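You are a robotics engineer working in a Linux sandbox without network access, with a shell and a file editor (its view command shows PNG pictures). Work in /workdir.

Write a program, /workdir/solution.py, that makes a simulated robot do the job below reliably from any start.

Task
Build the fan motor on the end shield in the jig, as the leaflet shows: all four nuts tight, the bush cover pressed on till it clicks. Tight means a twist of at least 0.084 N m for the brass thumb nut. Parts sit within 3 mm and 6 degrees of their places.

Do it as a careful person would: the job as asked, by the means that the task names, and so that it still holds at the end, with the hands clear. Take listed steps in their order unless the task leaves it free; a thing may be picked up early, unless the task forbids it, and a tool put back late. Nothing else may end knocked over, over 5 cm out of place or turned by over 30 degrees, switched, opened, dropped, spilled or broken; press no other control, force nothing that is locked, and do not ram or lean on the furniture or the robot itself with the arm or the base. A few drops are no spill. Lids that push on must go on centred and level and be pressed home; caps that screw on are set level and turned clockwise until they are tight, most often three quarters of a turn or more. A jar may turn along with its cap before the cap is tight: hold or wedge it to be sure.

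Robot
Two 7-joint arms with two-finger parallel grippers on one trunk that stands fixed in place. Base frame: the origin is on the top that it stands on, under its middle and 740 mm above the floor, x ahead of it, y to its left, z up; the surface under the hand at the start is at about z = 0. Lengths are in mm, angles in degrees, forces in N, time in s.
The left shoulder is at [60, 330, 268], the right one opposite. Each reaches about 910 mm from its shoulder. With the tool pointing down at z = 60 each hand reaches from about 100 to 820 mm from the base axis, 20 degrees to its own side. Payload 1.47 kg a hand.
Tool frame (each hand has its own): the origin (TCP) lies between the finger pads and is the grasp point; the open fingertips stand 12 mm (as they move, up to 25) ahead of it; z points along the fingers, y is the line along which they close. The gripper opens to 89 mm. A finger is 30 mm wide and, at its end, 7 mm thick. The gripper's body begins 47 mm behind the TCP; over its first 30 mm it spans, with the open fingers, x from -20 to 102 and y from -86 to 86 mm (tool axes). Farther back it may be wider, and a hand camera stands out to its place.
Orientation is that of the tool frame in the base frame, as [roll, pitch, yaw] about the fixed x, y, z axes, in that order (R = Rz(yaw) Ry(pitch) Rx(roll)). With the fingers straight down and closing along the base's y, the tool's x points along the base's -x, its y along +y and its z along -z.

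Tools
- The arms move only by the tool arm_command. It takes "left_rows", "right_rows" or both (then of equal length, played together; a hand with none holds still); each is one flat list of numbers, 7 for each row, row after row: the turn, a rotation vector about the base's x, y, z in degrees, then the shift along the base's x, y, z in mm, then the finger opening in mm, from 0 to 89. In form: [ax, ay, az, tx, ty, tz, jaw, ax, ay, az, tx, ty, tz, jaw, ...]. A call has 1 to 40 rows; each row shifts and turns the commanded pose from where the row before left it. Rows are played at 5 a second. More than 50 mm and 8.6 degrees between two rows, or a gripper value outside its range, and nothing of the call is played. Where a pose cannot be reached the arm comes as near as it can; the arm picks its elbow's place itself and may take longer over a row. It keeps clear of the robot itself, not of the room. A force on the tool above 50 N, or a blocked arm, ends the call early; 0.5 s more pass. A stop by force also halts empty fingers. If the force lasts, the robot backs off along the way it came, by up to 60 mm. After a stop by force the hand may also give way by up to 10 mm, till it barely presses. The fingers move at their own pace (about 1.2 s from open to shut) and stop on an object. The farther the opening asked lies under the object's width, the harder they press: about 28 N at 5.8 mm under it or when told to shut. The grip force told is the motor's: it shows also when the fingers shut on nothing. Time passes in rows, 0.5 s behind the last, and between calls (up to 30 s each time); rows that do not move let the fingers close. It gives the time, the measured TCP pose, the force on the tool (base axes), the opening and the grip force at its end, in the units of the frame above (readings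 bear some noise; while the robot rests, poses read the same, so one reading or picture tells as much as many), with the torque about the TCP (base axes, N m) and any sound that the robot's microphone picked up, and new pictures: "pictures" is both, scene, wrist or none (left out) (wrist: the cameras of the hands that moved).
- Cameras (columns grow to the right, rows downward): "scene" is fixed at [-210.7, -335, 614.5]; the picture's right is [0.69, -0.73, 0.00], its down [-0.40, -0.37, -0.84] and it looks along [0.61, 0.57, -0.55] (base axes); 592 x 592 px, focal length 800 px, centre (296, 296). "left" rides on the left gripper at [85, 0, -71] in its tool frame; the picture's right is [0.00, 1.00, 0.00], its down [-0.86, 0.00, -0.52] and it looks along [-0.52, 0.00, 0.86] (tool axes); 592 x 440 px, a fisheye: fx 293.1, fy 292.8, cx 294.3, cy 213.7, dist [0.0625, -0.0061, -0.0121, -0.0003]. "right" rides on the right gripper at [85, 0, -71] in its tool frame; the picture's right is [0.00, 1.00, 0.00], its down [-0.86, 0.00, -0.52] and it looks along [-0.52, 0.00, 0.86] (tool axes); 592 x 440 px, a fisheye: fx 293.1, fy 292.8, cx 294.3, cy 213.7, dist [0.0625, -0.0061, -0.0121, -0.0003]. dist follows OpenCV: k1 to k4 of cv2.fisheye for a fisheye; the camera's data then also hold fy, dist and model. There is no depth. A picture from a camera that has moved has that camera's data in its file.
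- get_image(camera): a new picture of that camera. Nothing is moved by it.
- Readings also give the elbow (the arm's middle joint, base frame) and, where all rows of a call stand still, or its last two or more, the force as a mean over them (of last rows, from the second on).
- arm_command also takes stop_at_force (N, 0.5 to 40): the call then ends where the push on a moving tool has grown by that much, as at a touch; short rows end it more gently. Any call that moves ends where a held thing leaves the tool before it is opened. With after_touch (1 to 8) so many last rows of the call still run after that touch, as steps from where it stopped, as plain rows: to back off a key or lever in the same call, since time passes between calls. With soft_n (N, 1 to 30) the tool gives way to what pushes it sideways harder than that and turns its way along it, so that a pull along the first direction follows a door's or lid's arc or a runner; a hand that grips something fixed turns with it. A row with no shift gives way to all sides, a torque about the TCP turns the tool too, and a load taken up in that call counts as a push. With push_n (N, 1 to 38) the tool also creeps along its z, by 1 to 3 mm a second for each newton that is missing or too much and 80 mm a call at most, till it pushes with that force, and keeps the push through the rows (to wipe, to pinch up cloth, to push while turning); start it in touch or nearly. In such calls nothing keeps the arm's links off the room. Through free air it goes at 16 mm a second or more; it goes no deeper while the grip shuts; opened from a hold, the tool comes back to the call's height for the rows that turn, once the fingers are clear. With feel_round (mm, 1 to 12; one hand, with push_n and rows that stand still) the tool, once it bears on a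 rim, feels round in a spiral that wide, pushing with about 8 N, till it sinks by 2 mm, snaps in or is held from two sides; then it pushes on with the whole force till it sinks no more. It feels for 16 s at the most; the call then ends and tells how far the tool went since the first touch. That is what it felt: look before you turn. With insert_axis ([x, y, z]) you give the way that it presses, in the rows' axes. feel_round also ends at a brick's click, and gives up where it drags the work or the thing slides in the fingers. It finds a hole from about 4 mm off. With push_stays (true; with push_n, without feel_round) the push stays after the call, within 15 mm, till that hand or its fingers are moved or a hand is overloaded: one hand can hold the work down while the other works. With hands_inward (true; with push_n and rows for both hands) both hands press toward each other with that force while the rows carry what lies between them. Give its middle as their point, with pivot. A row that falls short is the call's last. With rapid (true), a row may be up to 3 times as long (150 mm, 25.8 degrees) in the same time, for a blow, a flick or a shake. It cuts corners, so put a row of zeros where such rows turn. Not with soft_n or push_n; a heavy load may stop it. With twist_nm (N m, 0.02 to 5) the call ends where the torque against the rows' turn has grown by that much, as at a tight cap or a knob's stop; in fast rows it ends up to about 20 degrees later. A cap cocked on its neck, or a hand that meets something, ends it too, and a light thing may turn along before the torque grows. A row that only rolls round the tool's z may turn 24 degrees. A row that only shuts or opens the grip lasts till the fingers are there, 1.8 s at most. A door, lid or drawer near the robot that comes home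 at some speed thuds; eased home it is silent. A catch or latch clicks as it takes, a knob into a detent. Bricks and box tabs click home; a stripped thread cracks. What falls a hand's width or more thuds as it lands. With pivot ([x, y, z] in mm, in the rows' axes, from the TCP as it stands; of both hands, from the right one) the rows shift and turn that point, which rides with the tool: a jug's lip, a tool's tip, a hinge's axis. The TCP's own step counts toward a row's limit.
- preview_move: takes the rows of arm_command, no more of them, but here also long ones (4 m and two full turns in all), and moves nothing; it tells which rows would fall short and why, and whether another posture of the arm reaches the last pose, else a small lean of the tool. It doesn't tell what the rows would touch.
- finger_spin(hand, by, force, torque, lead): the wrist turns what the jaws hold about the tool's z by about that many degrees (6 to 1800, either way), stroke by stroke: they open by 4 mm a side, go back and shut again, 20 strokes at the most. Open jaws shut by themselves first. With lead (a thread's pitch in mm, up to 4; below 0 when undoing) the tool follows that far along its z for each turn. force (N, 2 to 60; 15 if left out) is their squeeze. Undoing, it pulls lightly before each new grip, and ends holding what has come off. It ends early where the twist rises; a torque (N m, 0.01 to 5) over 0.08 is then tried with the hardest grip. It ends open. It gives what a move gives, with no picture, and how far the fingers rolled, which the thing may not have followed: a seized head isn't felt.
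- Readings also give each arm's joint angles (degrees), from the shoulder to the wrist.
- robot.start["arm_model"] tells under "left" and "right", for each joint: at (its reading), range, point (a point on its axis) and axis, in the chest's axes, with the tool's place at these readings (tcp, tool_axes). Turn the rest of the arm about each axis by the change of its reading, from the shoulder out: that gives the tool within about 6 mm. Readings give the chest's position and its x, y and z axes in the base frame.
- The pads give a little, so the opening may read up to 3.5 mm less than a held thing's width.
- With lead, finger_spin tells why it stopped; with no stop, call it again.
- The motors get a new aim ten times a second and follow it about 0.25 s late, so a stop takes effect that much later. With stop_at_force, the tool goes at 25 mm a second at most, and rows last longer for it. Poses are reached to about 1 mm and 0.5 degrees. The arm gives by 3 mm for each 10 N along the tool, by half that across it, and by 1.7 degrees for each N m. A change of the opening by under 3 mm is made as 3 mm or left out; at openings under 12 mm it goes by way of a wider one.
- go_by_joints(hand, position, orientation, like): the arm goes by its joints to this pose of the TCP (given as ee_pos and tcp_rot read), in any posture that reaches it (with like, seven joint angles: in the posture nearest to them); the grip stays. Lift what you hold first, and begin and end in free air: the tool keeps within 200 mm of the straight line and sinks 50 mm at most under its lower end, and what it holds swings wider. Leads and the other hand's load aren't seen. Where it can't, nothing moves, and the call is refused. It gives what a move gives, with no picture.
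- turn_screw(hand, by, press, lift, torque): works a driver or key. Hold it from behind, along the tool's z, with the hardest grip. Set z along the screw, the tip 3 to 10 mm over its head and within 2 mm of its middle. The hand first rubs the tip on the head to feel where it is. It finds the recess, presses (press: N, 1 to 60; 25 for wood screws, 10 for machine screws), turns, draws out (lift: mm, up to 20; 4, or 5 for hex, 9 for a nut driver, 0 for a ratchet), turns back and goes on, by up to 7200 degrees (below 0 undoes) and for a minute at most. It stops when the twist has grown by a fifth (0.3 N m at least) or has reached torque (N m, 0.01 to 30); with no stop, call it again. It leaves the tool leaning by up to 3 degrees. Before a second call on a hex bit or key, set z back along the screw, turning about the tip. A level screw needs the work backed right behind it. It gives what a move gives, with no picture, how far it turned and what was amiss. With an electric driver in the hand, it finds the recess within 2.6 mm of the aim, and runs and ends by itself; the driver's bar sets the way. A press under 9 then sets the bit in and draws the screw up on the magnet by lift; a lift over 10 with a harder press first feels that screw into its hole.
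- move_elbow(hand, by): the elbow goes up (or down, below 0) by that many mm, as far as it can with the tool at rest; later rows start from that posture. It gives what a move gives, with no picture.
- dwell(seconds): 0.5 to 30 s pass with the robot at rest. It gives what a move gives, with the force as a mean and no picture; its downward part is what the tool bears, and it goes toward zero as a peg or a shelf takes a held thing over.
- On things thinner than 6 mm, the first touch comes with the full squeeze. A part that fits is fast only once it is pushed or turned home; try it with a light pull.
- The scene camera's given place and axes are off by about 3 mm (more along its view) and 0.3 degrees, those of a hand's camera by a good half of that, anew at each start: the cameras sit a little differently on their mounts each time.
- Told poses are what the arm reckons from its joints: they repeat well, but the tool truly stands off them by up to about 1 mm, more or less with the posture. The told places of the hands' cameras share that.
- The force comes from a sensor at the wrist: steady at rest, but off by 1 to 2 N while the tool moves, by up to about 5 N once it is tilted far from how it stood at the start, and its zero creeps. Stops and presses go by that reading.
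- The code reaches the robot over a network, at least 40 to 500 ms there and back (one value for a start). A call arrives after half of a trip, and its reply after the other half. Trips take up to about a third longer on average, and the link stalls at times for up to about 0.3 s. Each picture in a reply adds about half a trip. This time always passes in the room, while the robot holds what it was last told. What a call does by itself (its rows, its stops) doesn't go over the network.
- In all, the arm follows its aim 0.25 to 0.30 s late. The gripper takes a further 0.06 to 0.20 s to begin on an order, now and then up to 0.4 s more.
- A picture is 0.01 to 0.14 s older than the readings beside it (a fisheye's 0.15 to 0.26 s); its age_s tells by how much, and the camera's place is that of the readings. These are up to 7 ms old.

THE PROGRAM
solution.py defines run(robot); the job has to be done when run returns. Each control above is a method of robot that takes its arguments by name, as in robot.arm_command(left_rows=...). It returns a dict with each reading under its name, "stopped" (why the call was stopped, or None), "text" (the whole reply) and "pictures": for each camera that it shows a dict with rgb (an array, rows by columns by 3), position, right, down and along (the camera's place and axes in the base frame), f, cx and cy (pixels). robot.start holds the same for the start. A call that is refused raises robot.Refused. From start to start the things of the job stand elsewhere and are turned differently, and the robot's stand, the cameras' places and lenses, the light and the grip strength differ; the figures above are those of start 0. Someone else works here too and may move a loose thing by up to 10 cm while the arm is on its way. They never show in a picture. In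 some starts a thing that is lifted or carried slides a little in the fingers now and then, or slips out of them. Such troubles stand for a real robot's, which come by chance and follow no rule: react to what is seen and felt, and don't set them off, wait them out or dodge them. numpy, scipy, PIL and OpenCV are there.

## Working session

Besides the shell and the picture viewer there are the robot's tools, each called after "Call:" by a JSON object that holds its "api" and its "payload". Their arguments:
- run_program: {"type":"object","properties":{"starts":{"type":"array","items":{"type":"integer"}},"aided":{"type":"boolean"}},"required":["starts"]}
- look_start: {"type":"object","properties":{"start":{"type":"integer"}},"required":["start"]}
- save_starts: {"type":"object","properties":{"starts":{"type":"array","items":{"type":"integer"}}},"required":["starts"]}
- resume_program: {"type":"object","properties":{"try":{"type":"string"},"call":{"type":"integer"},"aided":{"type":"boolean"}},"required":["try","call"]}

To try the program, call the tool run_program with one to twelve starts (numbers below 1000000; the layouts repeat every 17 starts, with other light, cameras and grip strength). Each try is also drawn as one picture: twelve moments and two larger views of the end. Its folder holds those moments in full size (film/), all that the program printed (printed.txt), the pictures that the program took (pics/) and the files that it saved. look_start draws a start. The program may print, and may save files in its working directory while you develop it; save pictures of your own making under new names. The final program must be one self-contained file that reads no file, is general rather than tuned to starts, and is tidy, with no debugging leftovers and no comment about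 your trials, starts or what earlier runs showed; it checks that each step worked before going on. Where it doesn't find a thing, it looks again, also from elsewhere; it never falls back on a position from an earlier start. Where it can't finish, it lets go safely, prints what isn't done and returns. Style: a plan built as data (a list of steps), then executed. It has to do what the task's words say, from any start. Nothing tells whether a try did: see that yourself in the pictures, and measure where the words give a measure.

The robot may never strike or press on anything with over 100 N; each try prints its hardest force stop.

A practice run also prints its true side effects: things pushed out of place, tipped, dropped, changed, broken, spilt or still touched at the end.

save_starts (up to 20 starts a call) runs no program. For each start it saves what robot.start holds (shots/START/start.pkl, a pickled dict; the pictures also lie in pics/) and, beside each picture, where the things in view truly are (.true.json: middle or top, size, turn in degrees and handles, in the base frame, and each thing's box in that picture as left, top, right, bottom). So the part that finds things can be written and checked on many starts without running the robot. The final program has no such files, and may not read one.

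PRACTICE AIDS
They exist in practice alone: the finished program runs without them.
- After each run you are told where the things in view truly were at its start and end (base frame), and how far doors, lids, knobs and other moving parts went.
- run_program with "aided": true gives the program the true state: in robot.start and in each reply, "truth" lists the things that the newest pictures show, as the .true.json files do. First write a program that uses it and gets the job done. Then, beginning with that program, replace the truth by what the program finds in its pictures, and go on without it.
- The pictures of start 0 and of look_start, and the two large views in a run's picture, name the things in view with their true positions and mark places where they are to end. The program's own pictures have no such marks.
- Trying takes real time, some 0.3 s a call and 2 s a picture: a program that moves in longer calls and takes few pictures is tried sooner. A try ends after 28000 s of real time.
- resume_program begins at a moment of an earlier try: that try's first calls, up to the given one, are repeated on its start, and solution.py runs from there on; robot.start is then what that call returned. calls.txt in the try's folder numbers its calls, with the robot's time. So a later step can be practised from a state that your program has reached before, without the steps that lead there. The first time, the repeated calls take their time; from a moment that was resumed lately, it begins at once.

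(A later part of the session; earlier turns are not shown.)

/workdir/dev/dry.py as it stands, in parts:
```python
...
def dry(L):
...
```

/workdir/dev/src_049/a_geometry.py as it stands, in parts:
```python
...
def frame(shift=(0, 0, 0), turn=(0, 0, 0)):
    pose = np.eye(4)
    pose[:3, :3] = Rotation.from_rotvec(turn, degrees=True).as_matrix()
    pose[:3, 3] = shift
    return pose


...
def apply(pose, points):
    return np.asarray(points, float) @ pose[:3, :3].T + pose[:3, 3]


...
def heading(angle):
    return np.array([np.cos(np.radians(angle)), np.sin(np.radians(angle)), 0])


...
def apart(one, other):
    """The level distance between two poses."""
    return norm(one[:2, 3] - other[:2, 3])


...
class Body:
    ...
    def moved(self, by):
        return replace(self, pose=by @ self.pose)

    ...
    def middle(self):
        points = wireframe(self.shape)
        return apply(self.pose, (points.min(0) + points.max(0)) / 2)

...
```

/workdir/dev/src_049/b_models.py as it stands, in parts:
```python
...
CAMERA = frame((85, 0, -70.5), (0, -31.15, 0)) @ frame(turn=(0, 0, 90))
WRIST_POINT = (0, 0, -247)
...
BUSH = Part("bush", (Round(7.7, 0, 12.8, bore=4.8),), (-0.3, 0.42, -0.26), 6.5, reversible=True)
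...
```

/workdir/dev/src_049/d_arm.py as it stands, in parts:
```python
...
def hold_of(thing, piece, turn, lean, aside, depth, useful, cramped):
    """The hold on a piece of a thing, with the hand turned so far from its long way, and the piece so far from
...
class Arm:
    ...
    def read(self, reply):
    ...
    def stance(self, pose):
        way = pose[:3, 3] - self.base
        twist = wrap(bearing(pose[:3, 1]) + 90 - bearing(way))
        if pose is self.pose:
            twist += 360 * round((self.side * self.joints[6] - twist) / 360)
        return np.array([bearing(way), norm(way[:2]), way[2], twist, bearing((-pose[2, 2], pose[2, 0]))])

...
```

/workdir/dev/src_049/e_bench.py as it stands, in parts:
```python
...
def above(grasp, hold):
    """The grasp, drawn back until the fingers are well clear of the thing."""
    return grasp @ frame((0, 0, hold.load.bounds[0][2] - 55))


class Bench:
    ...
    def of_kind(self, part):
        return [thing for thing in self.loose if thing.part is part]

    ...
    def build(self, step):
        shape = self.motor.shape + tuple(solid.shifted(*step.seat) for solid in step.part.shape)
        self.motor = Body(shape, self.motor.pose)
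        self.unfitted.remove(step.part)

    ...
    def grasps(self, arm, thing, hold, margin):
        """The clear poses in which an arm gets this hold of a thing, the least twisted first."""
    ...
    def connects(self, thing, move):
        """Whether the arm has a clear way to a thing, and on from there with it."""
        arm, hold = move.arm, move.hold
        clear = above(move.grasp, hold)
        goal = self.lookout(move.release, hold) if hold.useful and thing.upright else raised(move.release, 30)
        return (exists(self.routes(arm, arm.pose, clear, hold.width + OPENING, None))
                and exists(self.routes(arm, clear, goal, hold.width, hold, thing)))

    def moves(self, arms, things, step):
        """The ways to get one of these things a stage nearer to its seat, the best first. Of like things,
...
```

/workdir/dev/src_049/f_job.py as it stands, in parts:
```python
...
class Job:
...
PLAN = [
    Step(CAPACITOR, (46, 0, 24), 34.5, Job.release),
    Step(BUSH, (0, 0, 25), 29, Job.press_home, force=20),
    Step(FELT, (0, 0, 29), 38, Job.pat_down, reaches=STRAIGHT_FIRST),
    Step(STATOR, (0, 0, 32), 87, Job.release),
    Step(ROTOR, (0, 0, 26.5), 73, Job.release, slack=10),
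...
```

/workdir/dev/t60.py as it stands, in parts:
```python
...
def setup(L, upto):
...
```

Call:
{"api": "run_program", "payload": {"starts": [716,717,718,719,720,721,722,723,724,725,726,727]}}

```text
start 716: the program ran to its end; ended at 1733 s after 755 calls; force stops 0; side effects: none; picture: runs/049_start716/film.png
truly, at the start (base frame, mm): bronze bush middle [322.0, 382.0, 7.0], turned -69.0 degrees; felt oil ring middle [420.0, 339.0, 23.0], turned -90.0 degrees; bronze bush middle [491.0, 391.0, 7.0], turned 141.0 degrees; felt oil ring middle [420.0, 284.0, 23.0], turned -90.0 degrees; wound stator middle [436.0, 69.0, 21.0], turned -165.0 degrees; cage rotor middle [339.0, 226.0, 15.0], turned -179.0 degrees; blue spacer middle [517.0, 350.0, 6.0], turned -153.0 degrees; red fibre washer middle [420.0, 229.0, 22.0], turned -90.0 degrees; front end shield middle [107.0, 8.0, 13.0], turned 52.0 degrees; white shaft collar middle [238.0, -68.0, 8.0], turned 18.0 degrees; box capacitor middle [124.0, -205.0, 16.0], turned 14.0 degrees; brass thumb nut middle [342.0, -97.0, 7.0], turned -132.0 degrees; brass thumb nut middle [279.0, -152.0, 7.0], turned -180.0 degrees; brass thumb nut middle [474.0, -109.0, 7.0], turned 55.0 degrees; brass thumb nut middle [400.0, -132.0, 7.0], turned 98.0 degrees; black bush cover middle [290.0, -235.0, 8.0], turned 8.0 degrees
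truly, at the end (base frame, mm): wound stator middle [300.0, 64.0, 52.0], turned -89.0 degrees; cage rotor middle [300.0, 64.0, 76.0], turned 94.0 degrees; front end shield middle [300.0, 64.0, 76.0], turned 90.0 degrees; white shaft collar middle [300.0, 64.0, 109.0], turned -13.0 degrees; box capacitor middle [346.0, 65.0, 40.0], turned 91.0 degrees; brass thumb nut middle [323.0, 87.0, 92.0], turned -45.0 degrees; brass thumb nut middle [277.0, 41.0, 92.0], turned -32.0 degrees; brass thumb nut middle [323.0, 41.0, 92.0], turned -35.0 degrees; brass thumb nut middle [277.0, 87.0, 92.0], turned -36.0 degrees; black bush cover middle [300.0, 64.0, 92.0], turned 84.0 degrees
Trying again: the capacitor has slipped.
Trying again: the rotor has slipped.
Trying again: the nut has slipped.
Trying again: the nut has slipped.

start 717: the program ran to its end; ended at 1666 s after 707 calls; force stops 0; side effects: none; picture: runs/049_start717/film.png
truly, at the start (base frame, mm): bronze bush middle [418.0, 159.0, 7.0], turned -42.0 degrees; felt oil ring middle [370.0, 489.0, 23.0], turned -97.0 degrees; bronze bush middle [175.0, 231.0, 7.0], turned -97.0 degrees; felt oil ring middle [370.0, 434.0, 23.0], turned -90.0 degrees; wound stator middle [462.0, 530.0, 21.0], turned 55.0 degrees; cage rotor middle [310.0, 473.0, 50.0], turned 69.0 degrees; blue spacer middle [416.0, 230.0, 6.0], turned -9.0 degrees; red fibre washer middle [370.0, 379.0, 22.0], turned -90.0 degrees; front end shield middle [238.0, 379.0, 13.0], turned -115.0 degrees; white shaft collar middle [259.0, 80.0, 8.0], turned 109.0 degrees; box capacitor middle [253.0, 33.0, 16.0], turned 31.0 degrees; brass thumb nut middle [393.0, 318.0, 7.0], turned -94.0 degrees; brass thumb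 nut middle [303.0, 86.0, 7.0], turned -172.0 degrees; brass thumb nut middle [102.0, 183.0, 7.0], turned -143.0 degrees; brass thumb nut middle [387.0, 67.0, 7.0], turned -97.0 degrees; black bush cover middle [396.0, -84.0, 8.0], turned 48.0 degrees
truly, at the end (base frame, mm): bronze bush middle [175.0, 231.0, 7.0], turned -97.0 degrees; felt oil ring middle [370.0, 434.0, 23.0], turned -89.0 degrees; wound stator middle [250.0, 214.0, 52.0], turned -1.0 degrees; cage rotor middle [250.0, 214.0, 76.0], turned 38.0 degrees; front end shield middle [250.0, 213.0, 76.0], turned -91.0 degrees; white shaft collar middle [259.0, 80.0, 8.0], turned 109.0 degrees; box capacitor middle [296.0, 214.0, 40.0], turned 90.0 degrees; brass thumb nut middle [273.0, 237.0, 92.0], turned 58.0 degrees; brass thumb nut middle [227.0, 191.0, 92.0], turned -100.0 degrees; brass thumb nut middle [227.0, 237.0, 92.0], turned -10.0 degrees; brass thumb nut middle [273.0, 191.0, 92.0], turned 113.0 degrees; black bush cover middle [396.0, -84.0, 8.0], turned 48.0 degrees; parts bin middle [530.0, -530.0, 63.0], turned -88.0 degrees
Trying again: the felt ring has slipped.
Trying again: the bush is out of reach.
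Trying again: the bush is out of reach.
Trying again: the bush is out of reach.
Trying again: the bush is out of reach.
Trying again: the bush is out of reach.
Trying again: the bush is out of reach.
Trying again: the bush is out of reach.
Trying again: the bush is out of reach.
Stopped: the bush is out of reach. Not fitted: bush, felt ring, cover, collar.

start 718: the program ran to its end; ended at 1886 s after 838 calls; force stops 0; side effects: none; picture: runs/049_start718/film.png
truly, at the start (base frame, mm): bronze bush middle [273.0, -5.0, 7.0], turned -133.0 degrees; felt oil ring middle [607.0, 297.0, 23.0], turned -135.0 degrees; bronze bush middle [209.0, 166.0, 7.0], turned -156.0 degrees; felt oil ring middle [568.0, 258.0, 23.0], turned -135.0 degrees; wound stator middle [506.0, 472.0, 21.0], turned 52.0 degrees; cage rotor middle [420.0, 327.0, 16.0], turned 135.0 degrees; blue spacer middle [459.0, 154.0, 6.0], turned -65.0 degrees; red fibre washer middle [530.0, 219.0, 22.0], turned -135.0 degrees; front end shield middle [62.0, 179.0, 13.0], turned 89.0 degrees; white shaft collar middle [242.0, -52.0, 8.0], turned -75.0 degrees; box capacitor middle [198.0, 76.0, 16.0], turned -178.0 degrees; brass thumb nut middle [476.0, 252.0, 7.0], turned -118.0 degrees; brass thumb nut middle [234.0, 227.0, 7.0], turned -22.0 degrees; brass thumb nut middle [372.0, 299.0, 7.0], turned -13.0 degrees; brass thumb nut middle [168.0, -112.0, 7.0], turned -21.0 degrees; black bush cover middle [416.0, 116.0, 8.0], turned -31.0 degrees
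truly, at the end (base frame, mm): wound stator middle [329.0, 187.0, 52.0], turned -45.0 degrees; cage rotor middle [329.0, 187.0, 76.0], turned 107.0 degrees; front end shield middle [328.0, 187.0, 76.0], turned 45.0 degrees; white shaft collar middle [328.0, 186.0, 109.0], turned -30.0 degrees; box capacitor middle [361.0, 154.0, 40.0], turned -135.0 degrees; brass thumb nut middle [361.0, 187.0, 92.0], turned 84.0 degrees; brass thumb nut middle [296.0, 187.0, 92.0], turned 97.0 degrees; brass thumb nut middle [328.0, 155.0, 92.0], turned 26.0 degrees; brass thumb nut middle [328.0, 220.0, 92.0], turned 72.0 degrees; black bush cover middle [328.0, 187.0, 92.0], turned -60.0 degrees; fan motor leaflet middle [487.0, -43.0, 133.0], turned -141.0 degrees
Trying again: the fingers did not close on the stator.
Trying again: the nut has slipped.
Trying again: the nut has slipped.

start 719: the program ran to its end; ended at 1662 s after 732 calls; force stops 0; side effects: none; picture: runs/049_start719/film.png
truly, at the start (base frame, mm): bronze bush middle [197.0, 215.0, 7.0], turned 33.0 degrees; felt oil ring middle [607.0, 297.0, 23.0], turned -135.0 degrees; bronze bush middle [627.0, 440.0, 7.0], turned -36.0 degrees; felt oil ring middle [568.0, 258.0, 23.0], turned -135.0 degrees; wound stator middle [255.0, 329.0, 21.0], turned 17.0 degrees; cage rotor middle [480.0, 141.0, 50.0], turned -92.0 degrees; blue spacer middle [552.0, 489.0, 6.0], turned 67.0 degrees; red fibre washer middle [530.0, 219.0, 22.0], turned -135.0 degrees; front end shield middle [172.0, 68.0, 13.0], turned 59.0 degrees; white shaft collar middle [366.0, 79.0, 8.0], turned 50.0 degrees; box capacitor middle [300.0, -7.0, 16.0], turned -82.0 degrees; brass thumb nut middle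 [386.0, 269.0, 7.0], turned 110.0 degrees; brass thumb nut middle [120.0, 31.0, 7.0], turned -150.0 degrees; brass thumb nut middle [143.0, -90.0, 7.0], turned 62.0 degrees; brass thumb nut middle [271.0, -64.0, 7.0], turned -167.0 degrees; black bush cover middle [379.0, 20.0, 8.0], turned -9.0 degrees
truly, at the end (base frame, mm): wound stator middle [329.0, 187.0, 52.0], turned -45.0 degrees; cage rotor middle [329.0, 187.0, 76.0], turned -103.0 degrees; front end shield middle [329.0, 187.0, 76.0], turned 45.0 degrees; white shaft collar middle [329.0, 186.0, 109.0], turned 51.0 degrees; box capacitor middle [361.0, 154.0, 40.0], turned 45.0 degrees; brass thumb nut middle [296.0, 187.0, 92.0], turned 90.0 degrees; brass thumb nut middle [361.0, 187.0, 92.0], turned -149.0 degrees; brass thumb nut middle [329.0, 154.0, 92.0], turned 1.0 degrees; brass thumb nut middle [329.0, 219.0, 92.0], turned 73.0 degrees; black bush cover middle [329.0, 187.0, 92.0], turned 21.0 degrees; fan motor leaflet middle [531.0, -51.0, 133.0], turned -131.0 degrees

start 720: the program ran to its end; ended at 1794 s after 808 calls; force stops 0; side effects: none; picture: runs/049_start720/film.png
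truly, at the start (base frame, mm): bronze bush middle [246.0, 181.0, 7.0], turned 135.0 degrees; felt oil ring middle [320.0, 339.0, 23.0], turned -90.0 degrees; felt oil ring middle [320.0, 284.0, 23.0], turned -90.0 degrees; wound stator middle [287.0, 442.0, 21.0], turned -37.0 degrees; cage rotor middle [-4.0, 102.0, 50.0], turned 7.0 degrees; blue spacer middle [203.0, 186.0, 6.0], turned -71.0 degrees; red fibre washer middle [320.0, 229.0, 22.0], turned -90.0 degrees; front end shield middle [129.0, -58.0, 13.0], turned -83.0 degrees; white shaft collar middle [333.0, -43.0, 8.0], turned 19.0 degrees; box capacitor middle [58.0, 89.0, 16.0], turned 138.0 degrees; brass thumb nut middle [165.0, -322.0, 7.0], turned 144.0 degrees; brass thumb nut middle [287.0, -161.0, 7.0], turned 94.0 degrees; brass thumb nut middle [150.0, 189.0, 7.0], turned 145.0 degrees; brass thumb nut middle [245.0, -139.0, 7.0], turned -129.0 degrees; black bush cover middle [398.0, -236.0, 8.0], turned -165.0 degrees; fan motor leaflet middle [501.0, 158.0, 133.0], turned -90.0 degrees
truly, at the end (base frame, mm): felt oil ring middle [199.0, 65.0, 92.0], turned 165.0 degrees; bronze bush middle [199.0, 65.0, 91.0], turned -165.0 degrees; wound stator middle [199.0, 65.0, 52.0], turned -91.0 degrees; cage rotor middle [199.0, 65.0, 76.0], turned -22.0 degrees; front end shield middle [200.0, 65.0, 76.0], turned 180.0 degrees; white shaft collar middle [199.0, 65.0, 109.0], turned 64.0 degrees; box capacitor middle [246.0, 64.0, 40.0], turned 90.0 degrees; brass thumb nut middle [223.0, 41.0, 92.0], turned -52.0 degrees; brass thumb nut middle [177.0, 87.0, 92.0], turned -90.0 degrees; brass thumb nut middle [223.0, 87.0, 92.0], turned 86.0 degrees; brass thumb nut middle [177.0,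 41.0, 92.0], turned -1.0 degrees; black bush cover middle [200.0, 65.0, 92.0], turned -89.0 degrees; parts bin middle [480.0, -680.0, 63.0], turned -88.0 degrees
Trying again: the nut has slipped.
Trying again: the left arm does not get there.

start 721: the program ran to its end; ended at 1865 s after 884 calls; force stops 0; side effects: none; picture: runs/049_start721/film.png
truly, at the start (base frame, mm): bronze bush middle [246.0, 417.0, 7.0], turned 166.0 degrees; felt oil ring middle [420.0, 439.0, 23.0], turned -90.0 degrees; bronze bush middle [268.0, 9.0, 7.0], turned 23.0 degrees; felt oil ring middle [420.0, 384.0, 23.0], turned -90.0 degrees; wound stator middle [427.0, 62.0, 21.0], turned -81.0 degrees; cage rotor middle [289.0, 375.0, 50.0], turned 83.0 degrees; blue spacer middle [438.0, 536.0, 6.0], turned 16.0 degrees; red fibre washer middle [420.0, 329.0, 22.0], turned -90.0 degrees; front end shield middle [203.0, 264.0, 13.0], turned -100.0 degrees; white shaft collar middle [317.0, -34.0, 8.0], turned 126.0 degrees; box capacitor middle [370.0, -11.0, 16.0], turned -77.0 degrees; brass thumb nut middle [400.0, 203.0, 7.0], turned 30.0 degrees; brass thumb nut middle [199.0, -216.0, 7.0], turned 101.0 degrees; brass thumb nut middle [537.0, -90.0, 7.0], turned -115.0 degrees; brass thumb nut middle [217.0, 37.0, 7.0], turned -149.0 degrees; black bush cover middle [155.0, 189.0, 8.0], turned 25.0 degrees
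truly, at the end (base frame, mm): wound stator middle [300.0, 163.0, 52.0], turned 1.0 degrees; cage rotor middle [301.0, 164.0, 76.0], turned 68.0 degrees; front end shield middle [300.0, 163.0, 76.0], turned 90.0 degrees; white shaft collar middle [301.0, 163.0, 109.0], turned -175.0 degrees; box capacitor middle [346.0, 163.0, 40.0], turned -90.0 degrees; brass thumb nut middle [322.0, 187.0, 92.0], turned -140.0 degrees; brass thumb nut middle [323.0, 141.0, 92.0], turned 51.0 degrees; brass thumb nut middle [276.0, 186.0, 92.0], turned -42.0 degrees; brass thumb nut middle [277.0, 140.0, 92.0], turned -31.0 degrees; black bush cover middle [300.0, 163.0, 92.0], turned -56.0 degrees
Trying again: the front shield has slipped.

start 722: the program ran to its end; ended at 1906 s after 680 calls; force stops 0; side effects: none; picture: runs/049_start722/film.png
truly, at the start (base frame, mm): bronze bush middle [565.0, 163.0, 7.0], turned 138.0 degrees; felt oil ring middle [607.0, 297.0, 23.0], turned -135.0 degrees; bronze bush middle [476.0, 264.0, 7.0], turned -154.0 degrees; felt oil ring middle [568.0, 258.0, 23.0], turned -135.0 degrees; wound stator middle [309.0, 362.0, 21.0], turned -53.0 degrees; cage rotor middle [416.0, 99.0, 50.0], turned -107.0 degrees; blue spacer middle [535.0, 299.0, 6.0], turned -13.0 degrees; red fibre washer middle [530.0, 219.0, 22.0], turned -135.0 degrees; front end shield middle [161.0, 270.0, 13.0], turned -78.0 degrees; white shaft collar middle [306.0, -152.0, 8.0], turned -108.0 degrees; box capacitor middle [254.0, 9.0, 16.0], turned -161.0 degrees; brass thumb nut middle [272.0, 278.0, 7.0], turned -178.0 degrees; brass thumb nut middle [418.0, 5.0, 7.0], turned -69.0 degrees; brass thumb nut middle [316.0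, -64.0, 7.0], turned 110.0 degrees; brass thumb nut middle [202.0, 15.0, 7.0], turned 79.0 degrees; black bush cover middle [94.0, 85.0, 8.0], turned -5.0 degrees
truly, at the end (base frame, mm): wound stator middle [328.0, 187.0, 52.0], turned -135.0 degrees; cage rotor middle [328.0, 187.0, 76.0], turned -123.0 degrees; front end shield middle [328.0, 187.0, 76.0], turned -135.0 degrees; white shaft collar middle [329.0, 186.0, 109.0], turned -108.0 degrees; box capacitor middle [360.0, 156.0, 40.0], turned -135.0 degrees; brass thumb nut middle [295.0, 187.0, 92.0], turned 79.0 degrees; brass thumb nut middle [361.0, 188.0, 92.0], turned -40.0 degrees; brass thumb nut middle [328.0, 155.0, 92.0], turned 34.0 degrees; brass thumb nut middle [328.0, 220.0, 92.0], turned 41.0 degrees; black bush cover middle [328.0, 187.0, 92.0], turned -5.0 degrees; fan motor leaflet middle [570.0, -37.0, 133.0], turned -134.0 degrees
Trying again: the left arm does not get there.

start 723: the program ran to its end; ended at 1789 s after 758 calls; force stops 0; side effects: none; picture: runs/049_start723/film.png
truly, at the start (base frame, mm): bronze bush middle [202.0, 56.0, 7.0], turned 166.0 degrees; felt oil ring middle [420.0, 339.0, 23.0], turned -90.0 degrees; bronze bush middle [355.0, 173.0, 7.0], turned -159.0 degrees; felt oil ring middle [421.0, 284.0, 23.0], turned -71.0 degrees; wound stator middle [134.0, 167.0, 21.0], turned 43.0 degrees; cage rotor middle [404.0, 268.0, 15.0], turned 53.0 degrees; blue spacer middle [459.0, 311.0, 6.0], turned 149.0 degrees; red fibre washer middle [420.0, 229.0, 22.0], turned -90.0 degrees; front end shield middle [213.0, -58.0, 13.0], turned -96.0 degrees; white shaft collar middle [455.0, -303.0, 8.0], turned 147.0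 degrees; box capacitor middle [439.0, 61.0, 16.0], turned 21.0 degrees; brass thumb nut middle [345.0, -131.0, 7.0], turned -3.0 degrees; brass thumb nut middle [457.0, -45.0, 7.0], turned 23.0 degrees; brass thumb nut middle [411.0, 107.0, 7.0], turned 11.0 degrees; brass thumb nut middle [398.0, -151.0, 7.0], turned -12.0 degrees; black bush cover middle [386.0, -246.0, 8.0], turned -145.0 degrees
truly, at the end (base frame, mm): felt oil ring middle [299.0, 66.0, 92.0], turned 164.0 degrees; bronze bush middle [299.0, 65.0, 91.0], turned 138.0 degrees; wound stator middle [300.0, 65.0, 52.0], turned 0.0 degrees; cage rotor middle [299.0, 65.0, 76.0], turned 76.0 degrees; front end shield middle [299.0, 65.0, 76.0], turned -90.0 degrees; white shaft collar middle [299.0, 65.0, 109.0], turned -124.0 degrees; box capacitor middle [346.0, 64.0, 40.0], turned 90.0 degrees; brass thumb nut middle [277.0, 87.0, 92.0], turned -126.0 degrees; brass thumb nut middle [323.0, 87.0, 92.0], turned -118.0 degrees; brass thumb nut middle [277.0, 41.0, 92.0], turned -22.0 degrees; brass thumb nut middle [323.0, 41.0, 92.0], turned -133.0 degrees; black bush cover middle [299.0, 65.0, 92.0], turned -71.0 degrees

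start 724: the program ran to its end; ended at 1674 s after 718 calls; force stops 0; side effects: none; picture: runs/049_start724/film.png
truly, at the start (base frame, mm): bronze bush middle [258.0, 213.0, 7.0], turned 141.0 degrees; felt oil ring middle [370.0, 389.0, 23.0], turned -90.0 degrees; bronze bush middle [425.0, 495.0, 7.0], turned 166.0 degrees; felt oil ring middle [370.0, 334.0, 23.0], turned -90.0 degrees; wound stator middle [302.0, 289.0, 21.0], turned 6.0 degrees; cage rotor middle [406.0, 71.0, 15.0], turned -88.0 degrees; blue spacer middle [156.0, 164.0, 6.0], turned 138.0 degrees; red fibre washer middle [370.0, 279.0, 22.0], turned -90.0 degrees; front end shield middle [194.0, -53.0, 13.0], turned -34.0 degrees; white shaft collar middle [112.0, 151.0, 8.0], turned -64.0 degrees; box capacitor middle [271.0, -23.0, 16.0], turned 17.0 degrees; brass thumb nut middle [314.0, -41.0, 7.0], turned -113.0 degrees; brass thumb nut middle [67.0, 105.0, 7.0], turned -117.0 degrees; brass thumb nut middle [357.0, 120.0, 7.0], turned -170.0 degrees; brass thumb nut middle [433.0, -17.0, 7.0], turned 124.0 degrees; black bush cover middle [384.0, -170.0, 8.0], turned -140.0 degrees
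truly, at the end (base frame, mm): wound stator middle [250.0, 114.0, 52.0], turned 0.0 degrees; cage rotor middle [250.0, 114.0, 76.0], turned -38.0 degrees; blue spacer middle [250.0, 114.0, 70.0], turned 104.0 degrees; front end shield middle [250.0, 114.0, 76.0], turned -90.0 degrees; white shaft collar middle [250.0, 114.0, 109.0], turned -48.0 degrees; box capacitor middle [296.0, 114.0, 40.0], turned 89.0 degrees; brass thumb nut middle [273.0, 137.0, 92.0], turned -26.0 degrees; brass thumb nut middle [227.0, 137.0, 92.0], turned -147.0 degrees; brass thumb nut middle [227.0, 91.0, 92.0], turned 23.0 degrees; brass thumb nut middle [273.0, 91.0, 92.0], turned -39.0 degrees; black bush cover middle [250.0, 114.0, 92.0], turned -79.0 degrees

start 725: the program ran to its end; ended at 1877 s after 727 calls; force stops 0; side effects: none; picture: runs/049_start725/film.png
truly, at the start (base frame, mm): bronze bush middle [422.0, 437.0, 7.0], turned -122.0 degrees; felt oil ring middle [607.0, 297.0, 23.0], turned -135.0 degrees; bronze bush middle [466.0, 262.0, 7.0], turned 128.0 degrees; felt oil ring middle [568.0, 258.0, 23.0], turned -135.0 degrees; wound stator middle [363.0, 394.0, 21.0], turned -122.0 degrees; cage rotor middle [307.0, 329.0, 50.0], turned 155.0 degrees; blue spacer middle [277.0, 94.0, 6.0], turned -139.0 degrees; red fibre washer middle [530.0, 219.0, 22.0], turned -135.0 degrees; front end shield middle [245.0, -11.0, 13.0], turned -89.0 degrees; white shaft collar middle [200.0, -79.0, 8.0], turned -126.0 degrees; box capacitor middle [108.0, 46.0, 16.0], turned 52.0 degrees; brass thumb nut middle [376.0, 60.0, 7.0], turned -73.0 degrees; brass thumb nut middle [283.0, 53.0, 7.0], turned -169.0 degrees; brass thumb nut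 middle [436.0, 206.0, 7.0], turned 58.0 degrees; brass thumb nut middle [114.0, -95.0, 7.0], turned 122.0 degrees; black bush cover middle [185.0, 204.0, 8.0], turned 23.0 degrees
truly, at the end (base frame, mm): wound stator middle [329.0, 187.0, 52.0], turned 135.0 degrees; cage rotor middle [329.0, 186.0, 76.0], turned 109.0 degrees; front end shield middle [329.0, 186.0, 76.0], turned -45.0 degrees; white shaft collar middle [329.0, 186.0, 109.0], turned -98.0 degrees; box capacitor middle [361.0, 154.0, 40.0], turned 45.0 degrees; brass thumb nut middle [296.0, 187.0, 92.0], turned -2.0 degrees; brass thumb nut middle [328.0, 220.0, 92.0], turned -103.0 degrees; brass thumb nut middle [361.0, 187.0, 92.0], turned 90.0 degrees; brass thumb nut middle [328.0, 155.0, 92.0], turned 175.0 degrees; black bush cover middle [329.0, 186.0, 92.0], turned 22.0 degrees; fan motor leaflet middle [538.0, -55.0, 133.0], turned -133.0 degrees
Trying again: the nut has slipped.

start 726: the program ran to its end; ended at 1562 s after 635 calls; force stops 0; side effects: none; picture: runs/049_start726/film.png
truly, at the start (base frame, mm): bronze bush middle [190.0, 250.0, 7.0], turned 83.0 degrees; felt oil ring middle [420.0, 339.0, 23.0], turned -90.0 degrees; bronze bush middle [369.0, 177.0, 7.0], turned 144.0 degrees; felt oil ring middle [420.0, 284.0, 23.0], turned -90.0 degrees; wound stator middle [194.0, 388.0, 21.0], turned 149.0 degrees; cage rotor middle [436.0, 63.0, 50.0], turned -82.0 degrees; blue spacer middle [310.0, 409.0, 6.0], turned -161.0 degrees; red fibre washer middle [420.0, 229.0, 22.0], turned -90.0 degrees; front end shield middle [185.0, 79.0, 13.0], turned -63.0 degrees; white shaft collar middle [458.0, -114.0, 8.0], turned 62.0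 degrees; box capacitor middle [266.0, 234.0, 16.0], turned 142.0 degrees; brass thumb nut middle [293.0, -55.0, 7.0], turned 27.0 degrees; brass thumb nut middle [416.0, 129.0, 7.0], turned -5.0 degrees; brass thumb nut middle [485.0, -45.0, 7.0], turned -40.0 degrees; brass thumb nut middle [387.0, -201.0, 7.0], turned -165.0 degrees; black bush cover middle [251.0, -114.0, 8.0], turned 92.0 degrees
truly, at the end (base frame, mm): bronze bush middle [300.0, 63.0, 90.0], turned 74.0 degrees; felt oil ring middle [300.0, 63.0, 92.0], turned 180.0 degrees; wound stator middle [300.0, 64.0, 52.0], turned 90.0 degrees; cage rotor middle [300.0, 63.0, 76.0], turned -143.0 degrees; front end shield middle [300.0, 64.0, 76.0], turned 0.0 degrees; white shaft collar middle [300.0, 64.0, 109.0], turned 122.0 degrees; box capacitor middle [346.0, 63.0, 40.0], turned 90.0 degrees; brass thumb nut middle [277.0, 41.0, 92.0], turned 31.0 degrees; brass thumb nut middle [323.0, 87.0, 92.0], turned -25.0 degrees; brass thumb nut middle [277.0, 87.0, 92.0], turned -39.0 degrees; brass thumb nut middle [323.0, 41.0, 92.0], turned -36.0 degrees; black bush cover middle [300.0, 64.0, 92.0], turned 62.0 degrees

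start 727: the program ran to its end; ended at 1747 s after 746 calls; force stops 0; side effects: none; picture: runs/049_start727/film.png
truly, at the start (base frame, mm): bronze bush middle [266.0, -133.0, 7.0], turned -35.0 degrees; felt oil ring middle [369.0, 289.0, 23.0], turned -97.0 degrees; bronze bush middle [100.0, 256.0, 7.0], turned 40.0 degrees; felt oil ring middle [370.0, 234.0, 23.0], turned -90.0 degrees; wound stator middle [503.0, 302.0, 21.0], turned -174.0 degrees; cage rotor middle [217.0, 346.0, 50.0], turned -96.0 degrees; blue spacer middle [309.0, 180.0, 6.0], turned 159.0 degrees; red fibre washer middle [370.0, 179.0, 22.0], turned -90.0 degrees; front end shield middle [228.0, 181.0, 13.0], turned -114.0 degrees; white shaft collar middle [358.0, 4.0, 8.0], turned -91.0 degrees; box capacitor middle [212.0, -164.0, 16.0], turned -52.0 degrees; brass thumb nut middle [83.0, 177.0, 7.0], turned -58.0 degrees; brass thumb nut middle [281.0, -278.0, 7.0], turned -30.0 degrees; brass thumb nut middle [306.0, -203.0, 7.0], turned 135.0 degrees; brass thumb nut middle [220.0, 115.0, 7.0], turned 70.0 degrees; black bush cover middle [379.0, -361.0, 8.0], turned 72.0 degrees
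truly, at the end (base frame, mm): felt oil ring middle [250.0, 15.0, 92.0], turned -163.0 degrees; bronze bush middle [250.0, 15.0, 91.0], turned 165.0 degrees; wound stator middle [250.0, 15.0, 52.0], turned 180.0 degrees; cage rotor middle [250.0, 15.0, 76.0], turned 174.0 degrees; front end shield middle [251.0, 15.0, 76.0], turned -90.0 degrees; white shaft collar middle [250.0, 15.0, 109.0], turned -16.0 degrees; box capacitor middle [296.0, 14.0, 40.0], turned -90.0 degrees; brass thumb nut middle [273.0, 37.0, 92.0], turned -15.0 degrees; brass thumb nut middle [273.0, -9.0, 92.0], turned -30.0 degrees; brass thumb nut middle [227.0, 37.0, 92.0], turned -37.0 degrees; brass thumb nut middle [227.0, -9.0, 92.0], turned -48.0 degrees; black bush cover middle [251.0, 15.0, 92.0], turned 162.0 degrees
```

```bash
cd /workdir; cat runs/049_start717/printed.txt | head -3; sed -n 55,125p runs/049_start717/calls.txt | cut -c1-130
```

```text
Trying again: the felt ring has slipped.
Trying again: the bush is out of reach.
Trying again: the bush is out of reach.
55 84.2 s preview_move
56 87.0 s go_by_joints
57 88.2 s arm_command
58 88.5 s preview_move
59 88.8 s preview_move
60 89.1 s preview_move
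61 89.3 s preview_move
62 91.2 s go_by_joints
63 93.1 s go_by_joints
64 94.3 s arm_command
65 124.7 s preview_move
66 124.9 s preview_move
67 126.8 s arm_command
68 127.0 s preview_move
69 130.4 s go_by_joints
70 131.6 s arm_command
71 139.0 s preview_move
72 140.0 s arm_command
73 143.2 s arm_command
74 144.8 s arm_command
75 146.2 s arm_command
76 148.2 s arm_command
77 148.6 s preview_move
78 150.1 s go_by_joints
79 151.7 s go_by_joints
80 152.9 s arm_command
81 154.2 s arm_command
82 158.3 s arm_command
83 160.3 s arm_command
84 167.2 s arm_command
85 168.6 s arm_command
86 171.4 s arm_command
87 173.5 s preview_move
88 174.4 s preview_move
89 175.3 s preview_move
90 176.2 s preview_move
91 176.6 s preview_move
92 177.0 s preview_move
93 177.8 s preview_move
94 178.6 s preview_move
95 179.0 s preview_move
96 179.4 s preview_move
97 180.0 s preview_move
98 181.0 s preview_move
99 182.0 s preview_move
100 182.9 s preview_move
101 183.7 s preview_move
102 184.5 s preview_move
103 185.3 s preview_move
104 186.2 s preview_move
105 187.1 s preview_move
106 187.6 s preview_move
107 188.1 s preview_move
108 188.5 s preview_move
109 189.9 s preview_move
110 190.9 s preview_move
111 191.8 s preview_move
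112 192.8 s preview_move
113 193.7 s preview_move
114 194.3 s preview_move
115 194.8 s preview_move
116 195.3 s preview_move
117 197.9 s preview_move
118 198.9 s arm_command
119 201.3 s go_by_joints
120 202.9 s go_by_joints
121 205.4 s go_by_joints
122 205.6 s preview_move
123 206.1 s preview_move
124 206.3 s preview_move
125 208.3 s arm_command
```

View /workdir/runs/049_start717/film.png

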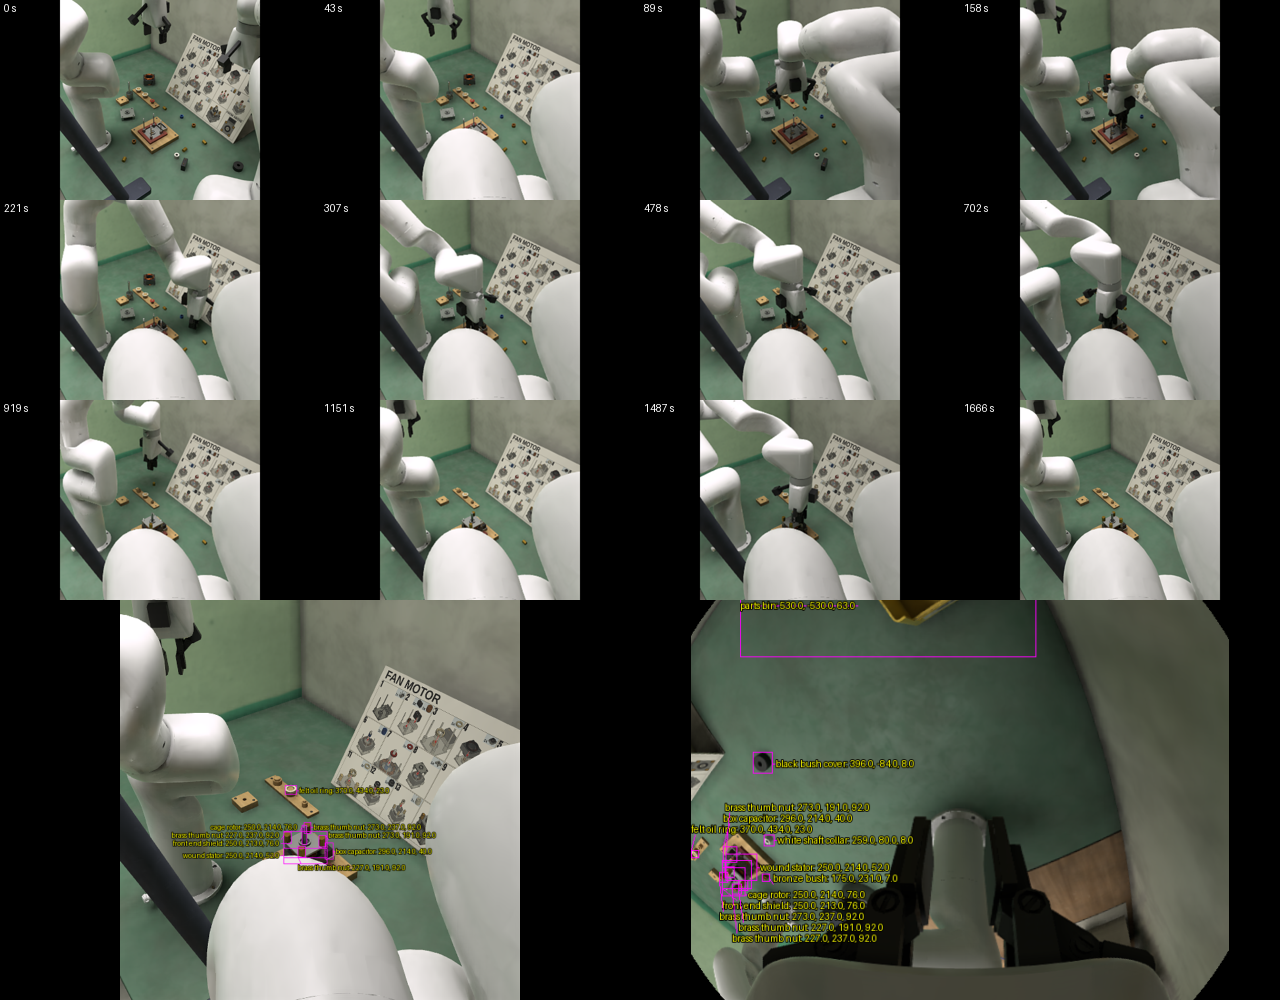

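```bash
cd /workdir/dev; cat > t64.py <<'E'
import os; os.environ['LIB']='1'
exec(open('/workdir/dev/t60.py').read())
for upto in (1,12):
  job,b,J=setup(3,0)
  for st in PLAN[:upto]:
      c=b.of_kind(st.part); b.loose.remove(max(c,key=lambda t:t.middle[0])); b.build(st)
  t0=min(b.of_kind(BUSH),key=lambda t:t.middle[0]); b.loose.remove(t0)
  for d in ((0,0),(1,0),(2,0),(-1,0),(-2,0),(0,1.5),(0,-1.5),(-1.5,1.5)):
    t=t0.moved(frame((*d,0))); b.loose.append(t); T=time.time()
    ms=list(islice(b.moves([job.left],[t],PLAN[upto]),200)); seen=[]
    for _,m in ms:
        k=(*m.arm.stance(m.grasp).round().astype(int).tolist(),)
        if k not in [s[0] for s in seen]: seen.append((k,b.connects(t,m)))
    mr=list(islice(b.moves([job.right],[t],PLAN[upto]),400))
    print(upto,d,len(ms),seen[:5],len(seen),'right',len(mr),'%.0fs'%(time.time()-T),flush=True); b.loose.remove(t)
E
timeout 550 python3 t64.py
```

```text
1 (0, 0) 12 [((-41, 145, 33, 4, -10), True), ((-42, 150, 34, -130, 20), True)] 2 right 138 5s
1 (1, 0) 4 [((-41, 146, 33, 4, -10), True)] 1 right 110 4s
1 (2, 0) 0 [] 0 right 88 4s
1 (-1, 0) 16 [((-41, 144, 33, 4, -10), True), ((-40, 153, 31, -132, 10), True), ((-42, 149, 34, -130, 20), True)] 3 right 146 5s
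1 (-2, 0) 32 [((-41, 143, 33, 4, -10), True), ((-42, 150, 34, 80, -20), True), ((-47, 152, 31, -80, -20), True), ((-42, 150, 34, -100, 20), True), ((-42, 148, 34, -130, 20), True)] 7 right 154 6s
1 (0, 1.5) 12 [((-40, 144, 33, 3, -10), True), ((-41, 149, 34, -131, 20), True)] 2 right 130 5s
1 (0, -1.5) 12 [((-41, 146, 33, 4, -10), True), ((-42, 151, 34, -130, 20), True)] 2 right 138 5s
1 (-1.5, 1.5) 20 [((-41, 143, 33, 4, -10), True), ((-47, 152, 31, -80, -20), True), ((-42, 148, 34, -130, 20), True), ((-47, 152, 31, 100, 20), True), ((-45, 145, 30, 68, 50), True)] 5 right 138 5s
12 (0, 0) 0 [] 0 right 110 6s
12 (1, 0) 0 [] 0 right 83 5s
12 (2, 0) 0 [] 0 right 64 5s
12 (-1, 0) 0 [] 0 right 110 6s
12 (-2, 0) 12 [((-47, 152, 31, -80, -20), True), ((-47, 152, 31, 100, 20), True), ((-46, 145, 30, 69, 50), True)] 3 right 110 7s
12 (0, 1.5) 0 [] 0 right 106 6s
12 (0, -1.5) 0 [] 0 right 110 6s
12 (-1.5, 1.5) 12 [((-47, 152, 31, -80, -20), True), ((-47, 152, 31, 100, 20), True), ((-45, 145, 30, 68, 50), True)] 3 right 102 7s
```

```bash
cd /workdir; for d in runs/0[2-4]*_start*; do s=${d##*start}; if [ $((s%17)) = 3 ] && [ -f $d/log.txt ]; then echo $d $(grep -c "preview" $d/log.txt); grep -h "TAKE.*bush" $d/log.txt | cut -c1-170; fi; done; grep "preview" runs/048_start3/log.txt | sed -n 3,20p | sed 's/row [0-9, ]*(/(/' | cut -c1-230
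```

```text
runs/020_start105 2
 TAKE l SHIFT bush@[174.6 231.9   6.4] ax[0.0, 0.0, 1.0] yaw-0 [-40. 144.  33.  -5. -10.] > [-58. 273.  33.   0. -10.]
 TAKE l use bush@[209.1  92.    6.4] ax[0.0, -0.0, 1.0] yaw-148 [-58. 281.  31.   0.  -0.] > [-31. 224.  56.  31.   0.]
 TAKE l use bush@[417.  158.8   6.4] ax[0.0, 0.0, 1.0] yaw-0 [-26. 396.  31. -34.  -0.] > [-31. 223. 116.  31.   0.]
runs/020_start88 7
 TAKE l SHIFT bush@[174.3 232.    6.4] ax[0.0, 0.0, 1.0] yaw-0 [-40. 144.  33.  -5. -10.] > [-58. 273.  33.   0. -10.]
 TAKE l use bush@[208.5  91.6   6.4] ax[0.0, -0.0, 1.0] yaw-148 [-58. 281.  31.   0.  -0.] > [-31. 223.  56.  32.   0.]
 TAKE l use bush@[417.8 159.5   6.4] ax[0.0, 0.0, 1.0] yaw-0 [-25. 396.  31. -35.   0.] > [-32. 222. 116.  32.   0.]
runs/022_start207 14
 TAKE r use bush@[140.5 139.    6.4] ax[0.0, 0.0, 1.0] yaw-0 [ 80. 476.  31. -50.   0.] > [ 71. 576.  56. -71.   0.]
 TAKE l use bush@[417.7 159.8   6.4] ax[0.0, 0.0, 1.0] yaw-0 [-25. 396.  31. -35.  -0.] > [-31. 223. 116.  31.   0.]
runs/023_start105 56
 TAKE l use bush@[417.1 159.3   6.4] ax[0.0, 0.0, 1.0] yaw0 [-26. 396.  31. -34.   0.] > [-31. 224.  56.  31.   0.]
runs/026_start20 19
 TAKE l SHIFT bush@[174.4 300.4   6.4] ax[0.0, 0.0, 1.0] yaw-0 [-14. 115.  34.  -1. -20.] > [-19. 320.  34.  91. -20.]
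 TAKE l use bush@[363.9 232.5   6.4] ax[-0.0, 0.0, 1.0] yaw-18 [-18. 319.  31.  -0.   0.] > [-31. 222.  56.  32.   0.]
runs/028_start3 18
 TAKE l SHIFT bush@[175.6 231.2   6.4] ax[0.0, 0.0, 1.0] yaw0 [ -41.  151.   32. -139.   10.] > [-58. 281.  32.   0.  10.]
 TAKE l use bush@[207.5  93.3   6.4] ax[-0.0, 0.0, 1.0] yaw-148 [-58. 279.  31.   0.   0.] > [-31. 222.  56.  31.   0.]
 TAKE l use bush@[372.4 227.5   6.4] ax[0.0, 0.0, 1.0] yaw-0 [-18. 329.  31.   3.   0.] > [-31. 223.  56.  32.   0.]
 TAKE l use bush@[355.7 230.7   6.4] ax[-0.0, -0.0, 1.0] yaw-108 [-19. 312.  31.   0.   0.] > [-31. 223.  56.  32.   0.]
runs/046_start3 2
runs/047_start3 2
runs/048_start3 18
 TAKE l SHIFT bush@[175.7 231.2   6.4] ax[0.0, 0.0, 1.0] yaw0 [ -41.  151.   32. -139.   10.] > [-58. 281.  32.   0.  10.]
 TAKE l use bush@[208.1  92.1   6.4] ax[0.0, -0.0, 1.0] yaw-148 [-58. 280.  31.   0.   0.] > [-31. 222.  56.  31.   0.]
  . 65 preview r ['right hand would fall short: (row 9: the arm would meet the other arm; short by 15.0 mm and 15.0 degrees; no clear p']
  . 66 preview r ['right hand would fall short: (row 10: the arm would meet the other arm; short by 14.0 mm and 2.0 degrees; no clear posture reaches the last pose from here; it does with the tool turned by [0.0, 15.0, 0.0] degree
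  . 67 preview r ['right hand would fall short: (row 10: the arm would meet the other arm; short by 14.0 mm and 2.0 degrees; no clear posture reaches the last pose from here; it does with the tool turned by [0.0, 15.0, 0.0] degree
  . 68 preview r ['right hand would fall short: (row 9: the arm would meet the other arm; short by 6.0 mm and 1.0 degrees; no clear posture reaches the last pose from here; it does with the tool turned by [-4.0, 14.0, 0.0] degrees
  . 69 preview r ['right hand would fall short: (row 6: the arm would meet the other arm; short by 14.0 mm and 14.0 degrees; n']
  . 70 preview r ['right hand would fall short: (row 8: the arm would meet the other arm; short by 4.0 mm and 4.0 degrees; no clear ']
  . 71 preview r ['right hand would fall short: (row 9: the arm would meet the other arm; short by 6.0 mm and 1.0 degrees; no clear posture reaches the last pose from here; it does with the tool turned by [0.0, 15.0, 0.0] degrees 
  . 72 preview r ['right hand would fall short: (row 9: the arm would meet the other arm; short by 9.0 mm and 2.0 degrees; no clear posture reaches the last pose from here; it does with the tool turned by [-4.0, 14.0, 0.0] degrees
  . 73 preview r ['right hand would fall short: (row 6: the arm would meet the other arm; short by 12.0 mm and 9.0 degrees; no']
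  . 74 preview r ['right hand would fall short: (row 6: the arm would meet the other arm; short by 13.0 mm and 11.0 degrees; n']
  . 75 preview r ['right hand would fall short: (row 6: the arm would meet the other arm; short by 16.0 mm and 13.0 degrees; n']
  . 76 preview r ['right hand would fall short: (row 8: the arm would meet the other arm; short by 5.0 mm and 1.0 degrees; no clear posture reaches the last pose from here; it does with the tool turned by [7.0, 13.0, 2.0] degree']
  . 77 preview r ['right hand would fall short: (row 8: the arm would meet the other arm; short by 6.0 mm and 1.0 degrees; no clear posture reaches the last pose from here; it does with the tool turned by [7.0, 13.0, 2.0] degree']
  . 78 preview r ['right hand would fall short: (row 9: the arm would meet the other arm; short by 14.0 mm and 5.0 degrees; no clear posture reaches the last pose from here; it does with the tool turned by [4.0, 14.0, 2.0] degrees
  . 79 preview r ['right hand would fall short: (row 10: the arm would meet the other arm; short by 14.0 mm and 1.0 degrees; another posture of the arm reaches the last pose)']
  . 80 preview r ['right hand would fall short: (row 11: the arm would meet the other arm; short by 11.0 mm and 1.0 degrees; another posture of the arm reaches the last pose)']
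```

```bash
cd /workdir/dev; cat > t65.py <<'E'
import os; os.environ['LIB']='1'
exec(open('/workdir/dev/t60.py').read())
def feas(b,a,t,op,lstep,ystep,asides):
    global OPENING
    OPENING=op; out=[]
    for lean in range(-40,41,lstep):
        for aside in asides:
            h=hold_of(t,t.shape,0,lean,aside,5,False,True)
            if not h: continue
            for off in np.arange(0,15,ystep):
                tt=replace(t,pose=t.pose@frame(turn=(0,0,off))); b.loose.append(tt)
                out+=[(lean,aside,int(a.stance(g)[3])) for g in b.grasps(a,tt,h,2)]; b.loose.remove(tt)
    OPENING=12
    return out
for upto in (1,12):
  job,b,J=setup(3,0)
  for st in PLAN[:upto]:
      c=b.of_kind(st.part); b.loose.remove(max(c,key=lambda t:t.middle[0])); b.build(st)
  t0=min(b.of_kind(BUSH),key=lambda t:t.middle[0]); b.loose.remove(t0)
  for name,cfg in dict(base=(12,10,15,(0,-5,5,-10.5,10.5)),op7=(7,10,15,(0,-5,5,-10.5,10.5)),lean5=(12,5,15,(0,-5,5,-10.5,10.5)),yaw5=(12,10,5,(0,-5,5,-10.5,10.5)),both=(7,5,15,(0,-5,5,-10.5,10.5)),all=(7,5,5,(0,-5,5,-10.5,10.5))).items():
    T=time.time(); r=[feas(b,job.left,t0.moved(frame((d,0,0))),*cfg) for d in (0,2,4,6)]
    print(upto,name,[len(x) for x in r],next((x[:3] for x in r[::-1] if x),''),'%.0fs'%(time.time()-T),flush=True)
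E
timeout 550 python3 t65.py; grep -n "OPENING" ../src/*.py | cut -c1-170
```

```text
1 base [2, 0, 1, 0] [(10, -5, -131)] 3s
1 op7 [4, 1, 1, 0] [(10, -5, -131)] 3s
1 lean5 [6, 4, 2, 1] [(15, -10.5, -131)] 5s
1 yaw5 [6, 2, 3, 1] [(10, -10.5, -135)] 8s
1 both [8, 5, 2, 1] [(15, -10.5, -131)] 5s
1 all [18, 11, 7, 4] [(10, -5, -137), (10, -10.5, -135), (15, -10.5, -131)] 15s
12 base [0, 0, 1, 0] [(10, -5, -131)] 4s
12 op7 [2, 0, 1, 0] [(10, -5, -131)] 4s
12 lean5 [0, 0, 1, 0] [(10, -5, -131)] 7s
12 yaw5 [0, 0, 1, 0] [(10, -5, -131)] 10s
12 both [2, 0, 1, 0] [(10, -5, -131)] 6s
12 all [2, 0, 1, 0] [(10, -5, -131)] 18s
../src/e_bench.py:5:OPENING = 12                # how much wider than a thing the fingers come down on it
../src/e_bench.py:124:                    arm.reaches(pose, margin) and self.admits(arm, pose, hold.width + OPENING, margin, thing)
../src/e_bench.py:144:                    arm.reaches(pose, margin) and self.admits(arm, pose, hold.width + OPENING, margin, self.motor)
../src/e_bench.py:168:                        arm.reaches(pose, 10) and self.admits(arm, pose, hold.width + OPENING, 10, thing)
../src/e_bench.py:182:        return (exists(self.routes(arm, arm.pose, clear, hold.width + OPENING, None))
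../src/f_job.py:134:            opening = move.hold.width + OPENING
../src/f_job.py:147:            self.travel(move.arm, above(move.grasp, move.hold), move.hold.width + OPENING)
../src/f_job.py:171:        self.travel(arm, clear, hold.width + OPENING)
../src/f_job.py:205:        self.bench.loose.append(arm.let_go(OPENING).settled())
../src/f_job.py:378:                    if self.can_go(arm, arm.hold.width + OPENING, raised(release, 60), release):
```

```bash
cd /workdir/dev; cat > t66.py <<'E'
import os,sys; args=sys.argv[1:]; os.environ['LIB']='1'
exec(open('/workdir/dev/t60.py').read())
_choose=Job.choose; R=float(os.environ.get('R',2.5))
def okay(b,job,t,step):
    for n,(th,m) in enumerate(islice(b.moves(job.arms,[t],step),1500)):
        ob=m.arm.base*(1,-1,1)
        if min(norm((apply(p,[WRIST_POINT,CAMERA[:3,3]])-ob)[:,:2],axis=1).min() for p in (m.grasp,above(m.grasp,m.hold)))<185: continue
        if b.connects(t,m): return True
    return False
done=set()
def choose(job,arms,things,step):
    th,m=_choose(job,arms,things,step); b=job.bench
    if len(arms)==2:
        first=min(things,key=lambda t:(not t.upright,apart(t.pose,b.motor.pose))); bad=[]
        for d in [(0,0,0)]+[R*heading(a) for a in range(0,360,60)]:
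            t=first.moved(frame(d)); i=b.loose.index(first); b.loose[i]=t
            if not okay(b,job,t,step): bad.append(np.round(d[:2],1).tolist())
            b.loose[i]=first
        if bad: print('  MARGINAL',PLAN.index(step),step.part.name,first.middle.round(),len(things),'of kind; bad',len(bad),bad,flush=True)
    return th,m
Job.choose=choose
for L in map(int,args): 
    import io,contextlib
    print('L',L,flush=True); dry(L)
E
(timeout 570 python3 t66.py 0 1 2 3 4 5 6 7 > o1.txt 2>&1 &); timeout 570 python3 t66.py 8 9 10 11 12 13 14 15 16 > o2.txt 2>&1; sleep 3; cat o1.txt o2.txt | grep -v "^L[0-9]" | cut -c1-200
```

```text
L 0
L 1
L 2
L 3
L 4
L 5
L 6
L 7
L 8
L 9
L 10
L 11
L 12
L 13
L 14
L 15
L 16
```

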